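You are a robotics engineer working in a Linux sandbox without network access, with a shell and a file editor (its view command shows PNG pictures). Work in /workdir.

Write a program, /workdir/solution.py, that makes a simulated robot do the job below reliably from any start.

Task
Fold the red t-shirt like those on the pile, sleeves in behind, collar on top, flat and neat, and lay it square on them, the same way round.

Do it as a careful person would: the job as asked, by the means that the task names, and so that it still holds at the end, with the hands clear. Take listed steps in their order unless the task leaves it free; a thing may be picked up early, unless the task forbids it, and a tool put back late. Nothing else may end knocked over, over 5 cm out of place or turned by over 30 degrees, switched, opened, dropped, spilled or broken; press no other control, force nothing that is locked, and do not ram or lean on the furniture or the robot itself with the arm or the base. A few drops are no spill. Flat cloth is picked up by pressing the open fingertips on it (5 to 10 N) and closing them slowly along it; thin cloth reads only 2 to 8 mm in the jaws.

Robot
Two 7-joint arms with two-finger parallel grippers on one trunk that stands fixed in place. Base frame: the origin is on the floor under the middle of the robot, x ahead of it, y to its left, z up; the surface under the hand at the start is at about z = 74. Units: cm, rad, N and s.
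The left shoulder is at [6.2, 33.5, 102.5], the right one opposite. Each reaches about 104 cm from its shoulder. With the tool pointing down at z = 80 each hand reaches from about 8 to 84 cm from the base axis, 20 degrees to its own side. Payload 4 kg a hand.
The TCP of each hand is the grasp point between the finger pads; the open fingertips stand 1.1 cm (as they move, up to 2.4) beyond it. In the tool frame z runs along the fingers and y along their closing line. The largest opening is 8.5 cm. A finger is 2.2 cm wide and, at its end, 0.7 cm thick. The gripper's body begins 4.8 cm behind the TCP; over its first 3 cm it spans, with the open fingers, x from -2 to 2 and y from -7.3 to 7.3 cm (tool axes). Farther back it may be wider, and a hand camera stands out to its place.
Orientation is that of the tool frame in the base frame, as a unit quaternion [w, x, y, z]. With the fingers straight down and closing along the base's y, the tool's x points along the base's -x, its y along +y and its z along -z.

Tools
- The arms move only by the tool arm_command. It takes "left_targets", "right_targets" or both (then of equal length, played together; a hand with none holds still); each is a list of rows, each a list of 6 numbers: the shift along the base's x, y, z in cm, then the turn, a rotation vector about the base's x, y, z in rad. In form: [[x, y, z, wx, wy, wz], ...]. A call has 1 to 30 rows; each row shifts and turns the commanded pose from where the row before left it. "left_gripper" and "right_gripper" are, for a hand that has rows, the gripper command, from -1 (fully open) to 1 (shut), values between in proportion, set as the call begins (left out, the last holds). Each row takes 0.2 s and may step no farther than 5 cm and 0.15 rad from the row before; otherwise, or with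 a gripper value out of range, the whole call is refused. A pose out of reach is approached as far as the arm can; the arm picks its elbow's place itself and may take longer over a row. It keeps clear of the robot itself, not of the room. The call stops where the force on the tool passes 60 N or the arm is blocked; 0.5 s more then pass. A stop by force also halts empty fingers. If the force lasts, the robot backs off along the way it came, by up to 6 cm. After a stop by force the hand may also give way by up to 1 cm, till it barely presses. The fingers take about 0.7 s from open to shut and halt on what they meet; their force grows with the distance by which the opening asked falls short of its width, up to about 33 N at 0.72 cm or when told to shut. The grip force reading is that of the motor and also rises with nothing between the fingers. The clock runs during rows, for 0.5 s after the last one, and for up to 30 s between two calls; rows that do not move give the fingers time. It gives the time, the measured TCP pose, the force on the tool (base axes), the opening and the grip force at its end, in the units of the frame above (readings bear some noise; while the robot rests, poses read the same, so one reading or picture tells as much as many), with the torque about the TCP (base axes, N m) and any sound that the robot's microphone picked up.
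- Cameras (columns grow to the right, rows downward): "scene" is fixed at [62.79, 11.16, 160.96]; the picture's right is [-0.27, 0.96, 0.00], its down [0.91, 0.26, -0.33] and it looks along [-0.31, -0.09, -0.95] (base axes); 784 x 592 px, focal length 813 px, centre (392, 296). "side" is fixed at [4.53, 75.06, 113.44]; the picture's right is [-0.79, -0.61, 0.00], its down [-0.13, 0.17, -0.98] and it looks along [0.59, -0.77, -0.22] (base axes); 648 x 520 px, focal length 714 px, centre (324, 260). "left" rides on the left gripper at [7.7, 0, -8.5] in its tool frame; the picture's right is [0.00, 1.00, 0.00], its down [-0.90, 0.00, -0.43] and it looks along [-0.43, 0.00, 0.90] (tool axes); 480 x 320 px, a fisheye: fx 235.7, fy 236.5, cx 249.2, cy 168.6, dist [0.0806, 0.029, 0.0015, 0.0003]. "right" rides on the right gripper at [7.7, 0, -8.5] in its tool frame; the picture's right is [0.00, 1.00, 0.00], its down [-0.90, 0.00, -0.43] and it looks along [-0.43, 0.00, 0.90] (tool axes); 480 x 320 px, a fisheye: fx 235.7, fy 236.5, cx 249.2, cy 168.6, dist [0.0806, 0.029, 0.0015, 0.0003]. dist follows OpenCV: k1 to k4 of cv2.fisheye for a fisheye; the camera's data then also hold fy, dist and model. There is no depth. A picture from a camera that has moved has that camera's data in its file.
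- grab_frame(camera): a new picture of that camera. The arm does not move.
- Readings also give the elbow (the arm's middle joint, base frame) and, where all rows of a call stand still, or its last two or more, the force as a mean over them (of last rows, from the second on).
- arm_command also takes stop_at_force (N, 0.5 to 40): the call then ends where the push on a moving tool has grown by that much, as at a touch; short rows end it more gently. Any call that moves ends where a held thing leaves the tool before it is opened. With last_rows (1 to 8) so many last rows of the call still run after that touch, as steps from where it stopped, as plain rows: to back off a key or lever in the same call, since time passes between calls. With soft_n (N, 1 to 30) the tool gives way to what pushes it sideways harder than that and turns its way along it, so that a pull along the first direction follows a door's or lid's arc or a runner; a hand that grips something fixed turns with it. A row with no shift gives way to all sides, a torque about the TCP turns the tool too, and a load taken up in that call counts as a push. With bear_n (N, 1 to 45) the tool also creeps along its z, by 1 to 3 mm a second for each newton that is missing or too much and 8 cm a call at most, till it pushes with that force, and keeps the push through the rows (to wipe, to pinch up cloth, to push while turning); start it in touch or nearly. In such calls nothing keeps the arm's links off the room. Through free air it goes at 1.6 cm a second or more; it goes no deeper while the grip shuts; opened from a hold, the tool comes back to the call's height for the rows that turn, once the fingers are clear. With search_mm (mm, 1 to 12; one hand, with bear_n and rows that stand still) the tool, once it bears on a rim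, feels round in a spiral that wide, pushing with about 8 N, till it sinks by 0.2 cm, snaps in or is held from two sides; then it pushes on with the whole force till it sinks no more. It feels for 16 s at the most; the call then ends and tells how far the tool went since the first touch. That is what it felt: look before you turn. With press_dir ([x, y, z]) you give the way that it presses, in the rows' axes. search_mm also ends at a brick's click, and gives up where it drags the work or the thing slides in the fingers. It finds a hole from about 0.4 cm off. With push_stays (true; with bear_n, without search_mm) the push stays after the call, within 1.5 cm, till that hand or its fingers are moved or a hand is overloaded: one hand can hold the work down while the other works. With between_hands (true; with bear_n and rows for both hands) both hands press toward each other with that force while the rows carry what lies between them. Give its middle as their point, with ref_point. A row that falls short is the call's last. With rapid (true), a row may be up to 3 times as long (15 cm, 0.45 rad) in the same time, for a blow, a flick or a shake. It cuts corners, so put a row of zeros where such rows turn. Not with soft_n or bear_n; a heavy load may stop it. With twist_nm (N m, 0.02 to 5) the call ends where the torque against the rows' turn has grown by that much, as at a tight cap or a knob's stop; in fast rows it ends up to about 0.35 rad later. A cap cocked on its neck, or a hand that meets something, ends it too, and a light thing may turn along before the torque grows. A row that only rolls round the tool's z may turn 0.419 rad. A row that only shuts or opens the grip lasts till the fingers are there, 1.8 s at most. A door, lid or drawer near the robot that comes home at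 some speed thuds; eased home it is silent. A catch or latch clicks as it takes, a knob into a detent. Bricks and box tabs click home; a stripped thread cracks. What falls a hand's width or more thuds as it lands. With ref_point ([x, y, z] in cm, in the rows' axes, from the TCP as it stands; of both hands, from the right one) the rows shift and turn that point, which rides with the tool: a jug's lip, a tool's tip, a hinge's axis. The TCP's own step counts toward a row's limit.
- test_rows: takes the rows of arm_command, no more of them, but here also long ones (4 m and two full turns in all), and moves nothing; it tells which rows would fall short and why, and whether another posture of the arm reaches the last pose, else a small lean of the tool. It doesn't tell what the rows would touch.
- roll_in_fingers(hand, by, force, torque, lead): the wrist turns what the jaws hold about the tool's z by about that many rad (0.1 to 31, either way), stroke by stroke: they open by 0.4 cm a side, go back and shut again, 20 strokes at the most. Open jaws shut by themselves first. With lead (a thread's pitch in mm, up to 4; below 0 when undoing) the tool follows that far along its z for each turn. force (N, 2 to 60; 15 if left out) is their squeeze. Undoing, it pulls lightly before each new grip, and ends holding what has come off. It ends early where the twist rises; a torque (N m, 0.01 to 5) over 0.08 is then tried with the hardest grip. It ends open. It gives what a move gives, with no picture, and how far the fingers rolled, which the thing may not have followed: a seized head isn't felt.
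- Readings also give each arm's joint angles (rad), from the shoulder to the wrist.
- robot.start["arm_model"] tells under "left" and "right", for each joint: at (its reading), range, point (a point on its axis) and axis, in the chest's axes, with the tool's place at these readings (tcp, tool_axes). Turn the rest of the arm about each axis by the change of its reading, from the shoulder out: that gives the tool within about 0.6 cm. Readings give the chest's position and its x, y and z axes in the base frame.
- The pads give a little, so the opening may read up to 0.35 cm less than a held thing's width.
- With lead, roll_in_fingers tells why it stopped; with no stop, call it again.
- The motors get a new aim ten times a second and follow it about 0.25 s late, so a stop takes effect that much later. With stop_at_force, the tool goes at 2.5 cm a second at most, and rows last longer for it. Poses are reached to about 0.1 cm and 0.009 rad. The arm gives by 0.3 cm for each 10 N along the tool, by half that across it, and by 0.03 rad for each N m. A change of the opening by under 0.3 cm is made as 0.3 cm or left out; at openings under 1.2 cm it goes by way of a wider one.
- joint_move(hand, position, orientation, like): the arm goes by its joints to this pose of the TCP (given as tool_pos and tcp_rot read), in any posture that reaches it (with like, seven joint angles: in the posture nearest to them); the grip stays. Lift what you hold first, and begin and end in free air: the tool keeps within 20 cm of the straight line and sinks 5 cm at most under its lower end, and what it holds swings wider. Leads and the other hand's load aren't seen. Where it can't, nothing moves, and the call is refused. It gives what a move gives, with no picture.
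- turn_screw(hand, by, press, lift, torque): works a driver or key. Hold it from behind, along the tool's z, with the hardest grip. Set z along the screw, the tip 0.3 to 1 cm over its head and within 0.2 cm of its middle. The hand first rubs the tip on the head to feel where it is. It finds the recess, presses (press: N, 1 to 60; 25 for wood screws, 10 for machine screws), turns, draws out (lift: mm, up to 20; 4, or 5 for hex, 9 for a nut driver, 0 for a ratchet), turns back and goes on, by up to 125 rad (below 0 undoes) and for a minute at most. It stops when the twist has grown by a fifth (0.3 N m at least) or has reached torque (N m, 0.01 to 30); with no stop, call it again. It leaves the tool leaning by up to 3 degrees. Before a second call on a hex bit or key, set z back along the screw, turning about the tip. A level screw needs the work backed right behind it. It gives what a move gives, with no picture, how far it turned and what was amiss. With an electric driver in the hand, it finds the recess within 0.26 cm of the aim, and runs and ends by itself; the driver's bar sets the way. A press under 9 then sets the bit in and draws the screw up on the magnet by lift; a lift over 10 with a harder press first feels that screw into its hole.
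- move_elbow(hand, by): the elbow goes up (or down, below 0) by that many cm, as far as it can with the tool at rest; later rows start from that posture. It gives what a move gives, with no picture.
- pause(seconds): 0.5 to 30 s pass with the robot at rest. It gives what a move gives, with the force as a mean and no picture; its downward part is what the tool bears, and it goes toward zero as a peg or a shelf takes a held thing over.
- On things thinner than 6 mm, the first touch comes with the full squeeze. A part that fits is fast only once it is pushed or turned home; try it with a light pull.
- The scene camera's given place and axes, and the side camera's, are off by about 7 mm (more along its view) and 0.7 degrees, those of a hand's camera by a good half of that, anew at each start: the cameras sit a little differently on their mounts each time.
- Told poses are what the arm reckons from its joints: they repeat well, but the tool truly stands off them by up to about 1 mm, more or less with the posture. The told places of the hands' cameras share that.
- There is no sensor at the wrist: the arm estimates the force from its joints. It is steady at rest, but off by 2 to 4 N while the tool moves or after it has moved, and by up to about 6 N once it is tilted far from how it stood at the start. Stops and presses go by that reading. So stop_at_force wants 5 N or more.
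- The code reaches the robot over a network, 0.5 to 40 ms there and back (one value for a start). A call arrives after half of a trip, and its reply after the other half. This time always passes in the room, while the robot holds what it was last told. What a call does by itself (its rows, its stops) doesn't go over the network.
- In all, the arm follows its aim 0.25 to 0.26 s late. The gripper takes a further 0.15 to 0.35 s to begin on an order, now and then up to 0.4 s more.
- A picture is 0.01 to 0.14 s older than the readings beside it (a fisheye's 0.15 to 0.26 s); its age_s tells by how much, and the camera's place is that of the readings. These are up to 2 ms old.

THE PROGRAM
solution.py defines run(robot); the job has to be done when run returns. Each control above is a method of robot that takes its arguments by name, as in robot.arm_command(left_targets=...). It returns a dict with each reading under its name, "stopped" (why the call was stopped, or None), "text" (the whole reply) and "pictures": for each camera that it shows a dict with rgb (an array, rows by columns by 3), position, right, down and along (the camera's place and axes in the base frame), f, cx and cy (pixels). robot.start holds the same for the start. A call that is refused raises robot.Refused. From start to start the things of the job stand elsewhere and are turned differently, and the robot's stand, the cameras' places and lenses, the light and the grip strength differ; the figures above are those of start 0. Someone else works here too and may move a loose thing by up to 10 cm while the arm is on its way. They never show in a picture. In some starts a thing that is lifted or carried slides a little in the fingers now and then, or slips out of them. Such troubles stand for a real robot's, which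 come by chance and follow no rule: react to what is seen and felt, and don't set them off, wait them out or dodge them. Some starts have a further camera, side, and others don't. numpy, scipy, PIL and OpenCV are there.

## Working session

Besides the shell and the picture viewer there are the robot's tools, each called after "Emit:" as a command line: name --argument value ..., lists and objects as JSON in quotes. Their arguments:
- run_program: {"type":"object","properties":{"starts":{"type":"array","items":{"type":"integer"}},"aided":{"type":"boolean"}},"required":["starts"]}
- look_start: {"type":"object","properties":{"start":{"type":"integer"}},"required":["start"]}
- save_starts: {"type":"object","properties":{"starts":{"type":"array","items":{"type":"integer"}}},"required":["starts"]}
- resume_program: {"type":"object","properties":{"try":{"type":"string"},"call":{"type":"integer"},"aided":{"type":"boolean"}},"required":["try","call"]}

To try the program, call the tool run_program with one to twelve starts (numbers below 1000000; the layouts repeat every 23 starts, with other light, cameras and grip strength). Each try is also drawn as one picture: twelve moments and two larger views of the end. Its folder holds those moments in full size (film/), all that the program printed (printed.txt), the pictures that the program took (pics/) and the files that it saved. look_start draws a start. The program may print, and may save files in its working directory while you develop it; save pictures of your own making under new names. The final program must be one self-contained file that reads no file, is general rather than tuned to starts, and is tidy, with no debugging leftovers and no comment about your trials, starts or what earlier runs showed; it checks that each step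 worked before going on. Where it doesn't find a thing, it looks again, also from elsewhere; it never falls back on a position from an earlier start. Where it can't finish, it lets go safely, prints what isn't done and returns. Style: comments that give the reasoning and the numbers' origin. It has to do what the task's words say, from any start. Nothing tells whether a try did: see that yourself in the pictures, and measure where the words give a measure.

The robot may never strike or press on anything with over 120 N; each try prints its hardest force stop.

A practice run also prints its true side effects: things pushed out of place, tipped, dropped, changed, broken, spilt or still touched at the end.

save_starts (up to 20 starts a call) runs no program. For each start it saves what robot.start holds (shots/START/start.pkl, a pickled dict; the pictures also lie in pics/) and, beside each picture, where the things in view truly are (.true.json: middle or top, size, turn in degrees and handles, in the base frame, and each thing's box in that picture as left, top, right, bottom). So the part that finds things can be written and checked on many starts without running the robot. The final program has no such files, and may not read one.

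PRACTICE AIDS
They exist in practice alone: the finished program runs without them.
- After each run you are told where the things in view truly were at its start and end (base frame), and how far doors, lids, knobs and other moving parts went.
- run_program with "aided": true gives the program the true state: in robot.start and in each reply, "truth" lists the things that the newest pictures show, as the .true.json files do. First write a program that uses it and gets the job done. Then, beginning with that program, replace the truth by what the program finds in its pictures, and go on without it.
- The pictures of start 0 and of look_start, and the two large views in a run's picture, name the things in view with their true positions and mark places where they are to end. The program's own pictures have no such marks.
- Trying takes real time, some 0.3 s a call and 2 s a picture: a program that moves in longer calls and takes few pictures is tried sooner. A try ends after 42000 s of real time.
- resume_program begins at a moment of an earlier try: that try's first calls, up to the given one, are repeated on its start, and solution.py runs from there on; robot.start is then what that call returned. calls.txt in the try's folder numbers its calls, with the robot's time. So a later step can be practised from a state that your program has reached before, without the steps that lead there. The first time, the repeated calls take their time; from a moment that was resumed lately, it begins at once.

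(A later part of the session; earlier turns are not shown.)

Emit:
run_program --starts '[318,304,306,307,308,310,314,316,317,319,320,322]' --aided false

```text
start 318: the program ran to its end; ended at 315 s after 195 calls; force stops 0; side effects: none; picture: runs/027_start318/film.png
truly, at the start (base frame, cm): red t-shirt middle [63.6, 45.0, 76.6], its own corners (two of the hem, then the upper outer ends) [[65.2, 43.8, 74.1], [63.5, 50.3, 74.1], [62.4, 54.4, 74.5], [67.9, 36.0, 74.1]], the middle of its top edge [66.8, 56.0, 74.1], 24% lying open; folded teal t-shirt middle [68.7, -0.6, 77.1], turned -58.0 degrees; folded grey t-shirt middle [69.3, -0.1, 75.0], turned -61.0 degrees
truly, at the end (base frame, cm): red t-shirt middle [68.3, -1.2, 79.3], its own corners (two of the hem, then the upper outer ends) [[72.1, 5.8, 79.4], [76.1, 1.3, 79.5], [69.8, -0.1, 79.1], [73.1, -4.4, 79.0]], the middle of its top edge [77.6, 5.2, 78.3], 28% lying open
Done: the red shirt lies folded on the pile.

start 304: the program ran to its end; ended at 316 s after 198 calls; force stops 0; side effects: none; picture: runs/027_start304/film.png
truly, at the start (base frame, cm): red t-shirt middle [59.5, 2.8, 76.6], its own corners (two of the hem, then the upper outer ends) [[61.2, 2.0, 74.1], [58.3, 8.0, 74.1], [56.5, 11.8, 74.5], [65.4, -5.1, 74.1]], the middle of its top edge [60.5, 14.3, 74.1], 24% lying open; folded teal t-shirt middle [51.6, -26.6, 77.1], turned -116.0 degrees; folded grey t-shirt middle [52.5, -26.2, 75.0], turned -119.0 degrees
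truly, at the end (base frame, cm): red t-shirt middle [51.0, -26.4, 79.4], its own corners (two of the hem, then the upper outer ends) [[59.5, -25.9, 79.1], [56.1, -31.8, 79.0], [53.6, -24.6, 78.8], [51.1, -28.4, 79.2]], the middle of its top edge [61.9, -30.2, 78.3], 28% lying open; folded teal t-shirt middle [51.6, -26.6, 77.1], turned -116.0 degrees; folded grey t-shirt middle [52.5, -26.2, 75.0], turned -119.0 degrees
Done: the red shirt lies folded on the pile.

start 306: the program ran to its end; ended at 320 s after 197 calls; force stops 0; side effects: none; picture: runs/027_start306/film.png
truly, at the start (base frame, cm): red t-shirt middle [62.1, -3.6, 76.6], its own corners (two of the hem, then the upper outer ends) [[64.0, -4.0, 74.1], [59.9, 1.2, 74.1], [57.2, 4.5, 74.5], [69.6, -10.0, 74.1]], the middle of its top edge [60.6, 7.8, 74.1], 24% lying open; folded teal t-shirt middle [61.3, -37.2, 77.1], turned -69.0 degrees; folded grey t-shirt middle [62.1, -36.4, 75.0], turned -71.0 degrees
truly, at the end (base frame, cm): red t-shirt middle [61.0, -36.7, 79.3], its own corners (two of the hem, then the upper outer ends) [[65.4, -31.3, 79.0], [67.5, -36.1, 78.9], [62.8, -31.8, 79.6], [63.5, -36.5, 79.3]], the middle of its top edge [71.9, -33.2, 78.4], 29% lying open; folded teal t-shirt middle [61.3, -37.2, 77.1], turned -69.0 degrees; folded grey t-shirt middle [62.1, -36.4, 75.0], turned -71.0 degrees
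Done: the red shirt lies folded on the pile.

start 307: the program ran to its end; ended at 325 s after 198 calls; force stops 0; side effects: none; picture: runs/027_start307/film.png
truly, at the start (base frame, cm): red t-shirt middle [49.0, 16.3, 76.6], its own corners (two of the hem, then the upper outer ends) [[50.7, 15.6, 74.1], [47.5, 21.4, 74.1], [45.4, 25.1, 74.5], [55.4, 8.7, 74.1]], the middle of its top edge [49.3, 27.8, 74.1], 24% lying open; folded teal t-shirt middle [47.2, -29.7, 77.1], turned -96.0 degrees; folded grey t-shirt middle [48.2, -30.0, 75.0], turned -99.0 degrees
truly, at the end (base frame, cm): red t-shirt middle [46.9, -29.5, 79.3], its own corners (two of the hem, then the upper outer ends) [[55.7, -25.9, 79.0], [54.9, -32.5, 79.0], [47.6, -27.6, 79.2], [48.3, -32.7, 79.0]], the middle of its top edge [58.0, -30.3, 78.3], 27% lying open; folded teal t-shirt middle [47.2, -29.7, 77.1], turned -96.0 degrees; folded grey t-shirt middle [48.2, -30.0, 75.0], turned -99.0 degrees
Done: the red shirt lies folded on the pile.

start 308: the program ran to its end; ended at 337 s after 210 calls; force stops 0; side effects: none; picture: runs/027_start308/film.png
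truly, at the start (base frame, cm): red t-shirt middle [63.3, -2.2, 76.6], its own corners (two of the hem, then the upper outer ends) [[64.7, -3.5, 74.1], [63.8, 3.2, 74.1], [63.2, 7.3, 74.5], [66.5, -11.5, 74.1]], the middle of its top edge [67.8, 8.4, 74.1], 24% lying open; folded teal t-shirt middle [53.1, -34.7, 77.1], turned -102.0 degrees; folded grey t-shirt middle [54.1, -34.8, 75.0], turned -105.0 degrees
truly, at the end (base frame, cm): red t-shirt middle [52.2, -34.4, 79.2], its own corners (two of the hem, then the upper outer ends) [[60.2, -33.9, 79.1], [57.6, -39.3, 78.6], [58.5, -29.7, 79.9], [56.2, -37.8, 78.7]], the middle of its top edge [63.7, -36.5, 78.3], 29% lying open; folded teal t-shirt middle [53.2, -34.7, 77.1], turned -102.0 degrees; folded grey t-shirt middle [54.1, -34.8, 75.0], turned -105.0 degrees
Done: the red shirt lies folded on the pile.

start 310: the program ran to its end; ended at 314 s after 198 calls; force stops 0; side effects: none; picture: runs/027_start310/film.png
truly, at the start (base frame, cm): red t-shirt middle [56.4, 1.4, 76.6], its own corners (two of the hem, then the upper outer ends) [[58.3, 1.5, 74.1], [52.9, 5.3, 74.1], [49.4, 7.7, 74.5], [65.5, -2.6, 74.1]], the middle of its top edge [51.7, 11.8, 74.1], 24% lying open; folded teal t-shirt middle [60.3, -34.7, 77.1], turned -122.0 degrees; folded grey t-shirt middle [61.2, -34.5, 75.0], turned -125.0 degrees
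truly, at the end (base frame, cm): red t-shirt middle [59.4, -34.5, 79.3], its own corners (two of the hem, then the upper outer ends) [[69.2, -35.1, 79.1], [65.4, -40.2, 78.9], [64.1, -30.9, 79.5], [59.7, -37.6, 79.7]], the middle of its top edge [69.0, -39.2, 78.3], 28% lying open; folded teal t-shirt middle [60.3, -34.7, 77.1], turned -122.0 degrees; folded grey t-shirt middle [61.2, -34.5, 75.0], turned -125.0 degrees
Done: the red shirt lies folded on the pile.

start 314: the program ran to its end; ended at 602 s after 361 calls; force stops 0; side effects: none; picture: runs/027_start314/film.png
truly, at the start (base frame, cm): red t-shirt middle [59.9, 17.1, 76.6], its own corners (two of the hem, then the upper outer ends) [[61.8, 16.7, 74.1], [57.6, 21.9, 74.1], [55.0, 25.2, 74.5], [67.5, 10.7, 74.1]], the middle of its top edge [58.3, 28.5, 74.1], 24% lying open; folded teal t-shirt middle [43.6, -25.9, 77.1], turned -82.0 degrees; folded grey t-shirt middle [44.8, -24.9, 75.0], turned -85.0 degrees
truly, at the end (base frame, cm): red t-shirt middle [43.2, -26.5, 79.3], its own corners (two of the hem, then the upper outer ends) [[52.0, -21.9, 78.7], [51.2, -27.1, 79.2], [43.9, -25.8, 79.5], [43.8, -29.3, 79.8]], the middle of its top edge [54.0, -23.2, 78.3], 27% lying open; folded teal t-shirt middle [43.6, -25.9, 77.1], turned -82.0 degrees; folded grey t-shirt middle [44.8, -24.9, 75.0], turned -85.0 degrees
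Not done yet: the folded shirt is not square
Not done yet: stopped in row 4 (left hand): the held thing left the tool; the commanded pose is now the measured one
Done: the red shirt lies folded on the pile.

start 316: the program ran to its end; ended at 324 s after 196 calls; force stops 0; side effects: none; picture: runs/027_start316/film.png
truly, at the start (base frame, cm): red t-shirt middle [60.9, 1.7, 76.6], its own corners (two of the hem, then the upper outer ends) [[62.8, 1.3, 74.1], [58.6, 6.5, 74.1], [56.0, 9.8, 74.5], [68.5, -4.6, 74.1]], the middle of its top edge [59.3, 13.1, 74.1], 24% lying open; folded teal t-shirt middle [52.3, -29.2, 77.1], turned -70.0 degrees; folded grey t-shirt middle [53.1, -28.2, 75.0], turned -73.0 degrees
truly, at the end (base frame, cm): red t-shirt middle [51.6, -29.1, 79.3], its own corners (two of the hem, then the upper outer ends) [[59.2, -23.4, 79.2], [60.0, -27.9, 79.3], [53.3, -21.7, 79.7], [51.2, -32.3, 79.0]], the middle of its top edge [62.4, -25.4, 78.3], 27% lying open; folded teal t-shirt middle [52.3, -29.2, 77.1], turned -70.0 degrees; folded grey t-shirt middle [53.1, -28.2, 75.0], turned -73.0 degrees
Done: the red shirt lies folded on the pile.

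start 317: the program ran to its end; ended at 662 s after 363 calls; force stops 0; side effects: none; picture: runs/027_start317/film.png
truly, at the start (base frame, cm): red t-shirt middle [62.3, -3.7, 76.6], its own corners (two of the hem, then the upper outer ends) [[64.2, -4.0, 74.1], [59.7, 0.9, 74.1], [56.8, 4.0, 74.5], [70.3, -9.5, 74.1]], the middle of its top edge [59.9, 7.5, 74.1], 24% lying open; folded teal t-shirt middle [58.9, -37.6, 77.1], turned -61.0 degrees; folded grey t-shirt middle [59.5, -37.1, 75.0], turned -63.0 degrees
truly, at the end (base frame, cm): red t-shirt middle [58.5, -37.5, 79.2], its own corners (two of the hem, then the upper outer ends) [[60.7, -28.7, 79.1], [65.6, -36.9, 78.8], [66.4, -40.2, 79.7], [61.5, -36.5, 78.7]], the middle of its top edge [68.5, -32.0, 78.3], 31% lying open; folded teal t-shirt middle [58.9, -37.6, 77.1], turned -61.0 degrees; folded grey t-shirt middle [59.5, -37.1, 75.0], turned -63.0 degrees
Not done yet: stopped in row 4 (right hand): the held thing left the tool; the commanded pose is now the measured one
Not done yet: the shirt does not lie flat
Done: the red shirt lies folded on the pile.

start 319: the program ran to its end; ended at 321 s after 196 calls; force stops 0; side effects: none; picture: runs/027_start319/film.png
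truly, at the start (base frame, cm): red t-shirt middle [66.2, -0.4, 76.6], its own corners (two of the hem, then the upper outer ends) [[67.9, -1.4, 74.1], [65.5, 4.9, 74.1], [64.0, 8.8, 74.5], [71.5, -8.8, 74.1]], the middle of its top edge [68.1, 10.9, 74.1], 24% lying open; folded teal t-shirt middle [58.5, -35.3, 77.1], turned -74.0 degrees; folded grey t-shirt middle [59.5, -34.2, 75.0], turned -77.0 degrees
truly, at the end (base frame, cm): red t-shirt middle [57.6, -35.3, 79.3], its own corners (two of the hem, then the upper outer ends) [[65.1, -29.9, 79.1], [66.1, -35.1, 79.0], [59.0, -29.1, 79.5], [57.9, -37.0, 79.3]], the middle of its top edge [68.8, -31.5, 78.3], 28% lying open; folded teal t-shirt middle [58.5, -35.3, 77.1], turned -74.0 degrees; folded grey t-shirt middle [59.5, -34.2, 75.0], turned -77.0 degrees
Done: the red shirt lies folded on the pile.

start 320: the program ran to its end; ended at 321 s after 200 calls; force stops 0; side effects: none; picture: runs/027_start320/film.png
truly, at the start (base frame, cm): red t-shirt middle [52.0, -8.0, 76.6], its own corners (two of the hem, then the upper outer ends) [[53.7, -8.8, 74.1], [50.5, -2.9, 74.1], [48.5, 0.8, 74.5], [58.3, -15.6, 74.1]], the middle of its top edge [52.4, 3.5, 74.1], 24% lying open; folded teal t-shirt middle [45.1, -38.9, 77.1], turned -82.0 degrees; folded grey t-shirt middle [46.3, -37.9, 75.0], turned -85.0 degrees
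truly, at the end (base frame, cm): red t-shirt middle [44.6, -38.6, 79.3], its own corners (two of the hem, then the upper outer ends) [[51.2, -33.7, 79.1], [53.3, -40.3, 79.2], [47.1, -38.6, 78.8], [44.7, -37.3, 79.3]], the middle of its top edge [55.8, -37.3, 78.3], 29% lying open; folded teal t-shirt middle [45.1, -38.9, 77.1], turned -82.0 degrees; folded grey t-shirt middle [46.3, -37.9, 75.0], turned -85.0 degrees
Done: the red shirt lies folded on the pile.

start 322: the program ran to its end; ended at 313 s after 196 calls; force stops 0; side effects: none; picture: runs/027_start322/film.png
truly, at the start (base frame, cm): red t-shirt middle [53.6, 7.7, 76.6], its own corners (two of the hem, then the upper outer ends) [[55.2, 6.7, 74.1], [53.0, 13.0, 74.1], [51.5, 17.0, 74.5], [58.7, -0.7, 74.1]], the middle of its top edge [55.7, 19.0, 74.1], 24% lying open; folded teal t-shirt middle [58.7, -20.1, 77.1], turned -97.0 degrees; folded grey t-shirt middle [59.6, -20.5, 75.0], turned -100.0 degrees
truly, at the end (base frame, cm): red t-shirt middle [58.0, -19.9, 79.3], its own corners (two of the hem, then the upper outer ends) [[66.5, -16.8, 79.0], [66.0, -23.9, 79.0], [61.2, -15.4, 79.0], [59.1, -23.5, 79.5]], the middle of its top edge [69.4, -20.7, 78.3], 27% lying open; folded teal t-shirt middle [58.7, -20.1, 77.1], turned -97.0 degrees; folded grey t-shirt middle [59.6, -20.5, 75.0], turned -100.0 degrees
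Done: the red shirt lies folded on the pile.
```

```bash
cd /workdir; cmp solution.py runs/027_start322/solution.py && echo "solution.py = the version just run"; cp solution.py w/clean027.py; python3 w/meas.py 027
```

```text
solution.py = the version just run
304 size 23.0 x 19.4 beyond fold -0.2 collar 0.3 right 0.3 left 0.3 turn 5 misfit 0.21 each [19.4, 19.4] top [79.6 80.6 81. ]
306 size 22.0 x 19.4 beyond fold -1.3 collar 0.4 right -0.3 left 0.8 turn 1 misfit 0.21 each [19.3, 19.5] top [78.8 79.6 80.2]
307 size 22.0 x 19.3 beyond fold -1.3 collar 0.4 right 0.3 left 0.1 turn 1 misfit 0.25 each [19.3, 19.3] top [79.6 80.  80.8]
308 size 23.4 x 20.5 beyond fold 0.3 collar 0.2 right 0.3 left 1.3 turn 3 misfit 0.20 each [20.3, 20.4] top [79.6 80.2 80.8]
310 size 22.2 x 20.3 beyond fold 0.1 collar -0.8 right 0.9 left 0.5 turn 5 misfit 0.21 each [20.3, 20.3] top [79.6 80.2 80.6]
314 size 21.8 x 18.7 beyond fold -0.8 collar -0.4 right 0.4 left -0.6 turn 2 misfit 0.24 each [18.7, 18.8] top [80.  80.2 81.2]
316 size 22.3 x 17.9 beyond fold -0.8 collar 0.1 right -0.8 left -0.2 turn 2 misfit 0.20 each [17.9, 18.0] top [79.2 79.8 80. ]
317 size 23.1 x 19.7 beyond fold -0.3 collar 0.6 right -0.1 left 0.9 turn 0 misfit 0.28 each [19.7, 19.8] top [80.  80.6 81.2]
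318 size 22.3 x 18.6 beyond fold -0.4 collar -0.2 right 0.2 left -0.5 turn 0 misfit 0.20 each [18.5, 18.7] top [79.8 80.4 80.8]
319 size 22.9 x 19.0 beyond fold -0.5 collar 0.5 right -0.0 left 0.1 turn 4 misfit 0.18 each [18.9, 18.9] top [79.6 80.4 81. ]
320 size 22.6 x 19.6 beyond fold -0.3 collar 0.1 right 0.4 left 0.3 turn 2 misfit 0.15 each [19.6, 19.7] top [79.8 80.6 81.2]
322 size 22.4 x 18.3 beyond fold -0.4 collar -0.2 right -1.0 left 0.4 turn 1 misfit 0.18 each [18.3, 18.3] top [80.  80.6 81.2]
```

View /workdir/w/o1.png

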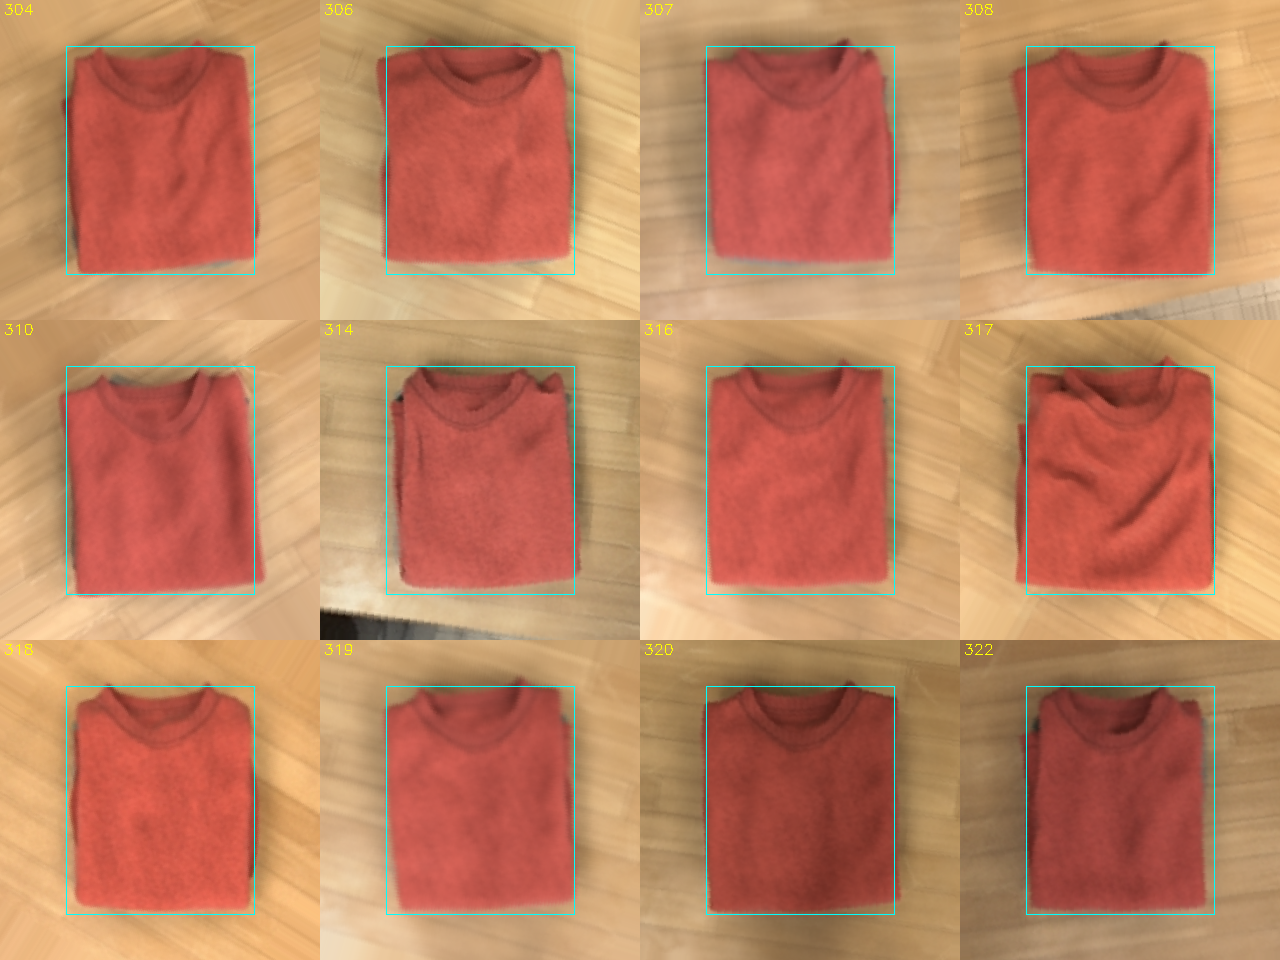

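View /workdir/runs/027_start317/film.png

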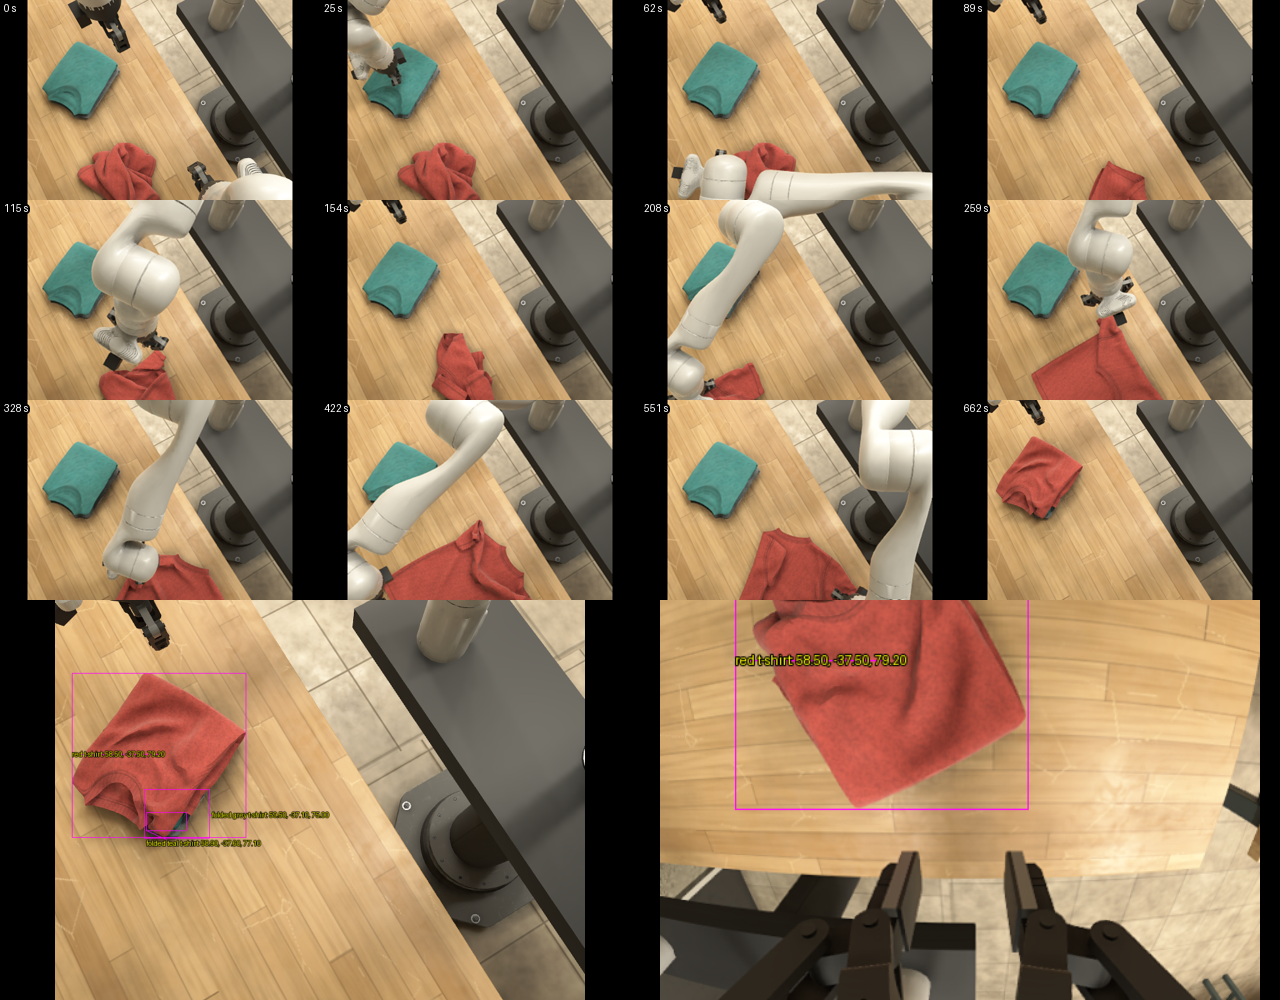

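View /workdir/runs/027_start314/film.png

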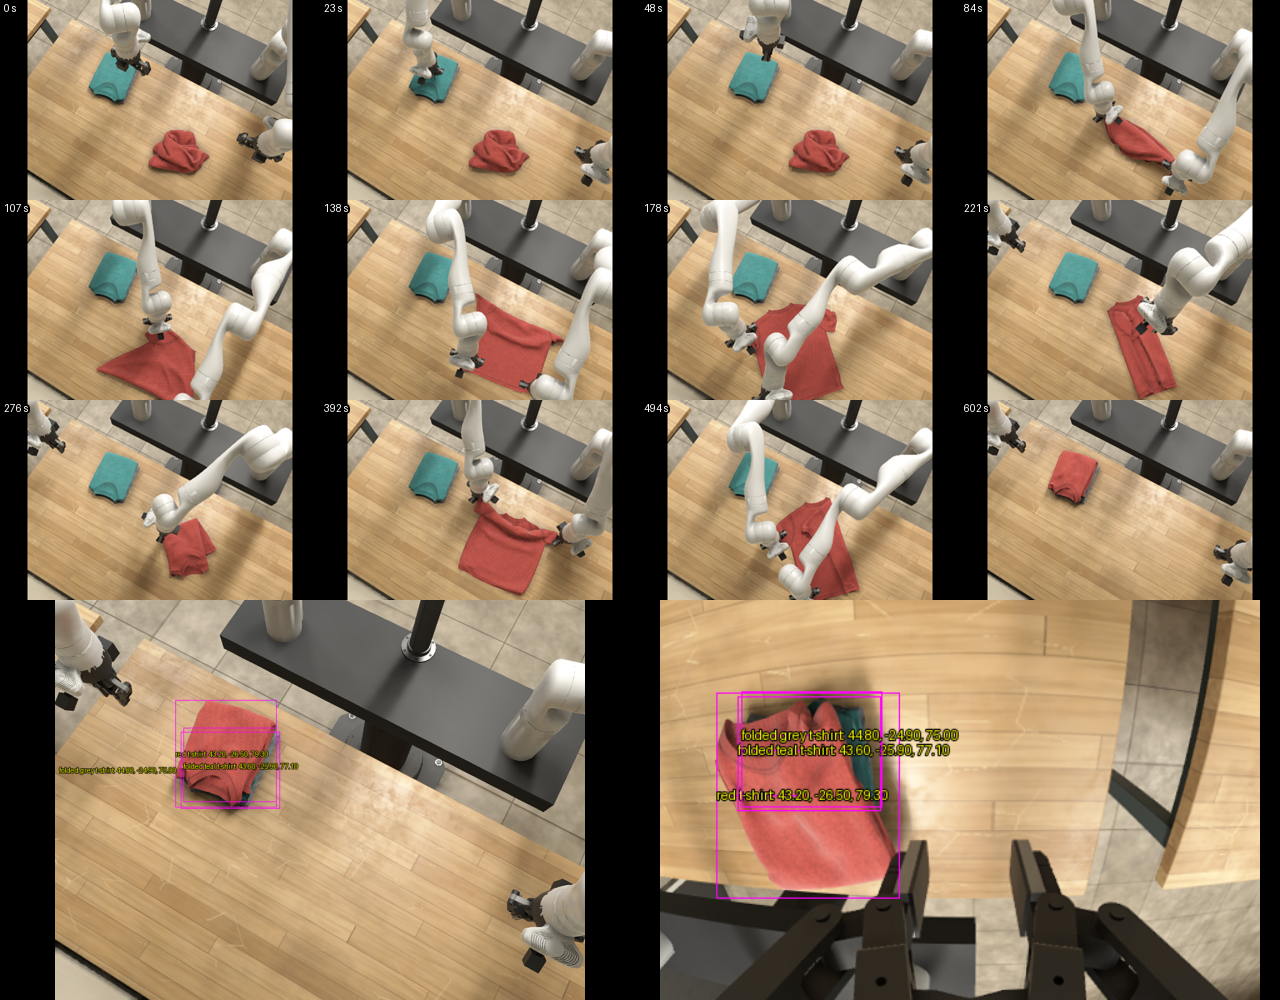

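```bash
cd /workdir; cmp solution.py runs/027_start322/solution.py && echo identical; grep -n "^import\|^from" solution.py; echo "--- file access / debug / trial talk:"; grep -n -i -E "\bopen\(|imwrite|pickle|truth|debug|trial|layout|start [0-9]|earlier run|batch" solution.py; echo "--- prints:"; grep -n "print(" solution.py; echo "--- unused names:"; python3 - <<'E'
import ast,re
s=open('solution.py').read(); t=ast.parse(s)
names=[n.name for n in ast.walk(t) if isinstance(n,(ast.FunctionDef,ast.ClassDef))]+[x.id for n in t.body if isinstance(n,ast.Assign) for g in n.targets for x in ast.walk(g) if isinstance(x,ast.Name)]
print([n for n in names if len(re.findall(r'\b'+n+r'\b',s))<2])
E
cat runs/02[67]_start*/printed.txt | sort | uniq -c
```

```text
identical
7:import re
8:from contextlib import suppress
9:from functools import cache
10:from itertools import product
12:import cv2
13:import numpy as np
14:from scipy import ndimage
15:from scipy.spatial.transform import Rotation
--- file access / debug / trial talk:
--- prints:
1495:            print("Done: the red shirt lies folded on the pile.")
1498:            print("Not done yet:", mishap)
1503:    print("Giving up: the red shirt does not lie folded neatly on the pile.")
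--- unused names:
[]
     23 Done: the red shirt lies folded on the pile.
      1 Giving up: the red shirt does not lie folded neatly on the pile.
      1 Not done yet: stopped in row 4 (left hand): the held thing left the tool; the commanded pose is now the measured one
      1 Not done yet: stopped in row 4 (right hand): the held thing left the tool; the commanded pose is now the measured one
      9 Not done yet: the cloth lies too near the pile
      1 Not done yet: the folded shirt is not square
      1 Not done yet: the shirt does not lie flat
```

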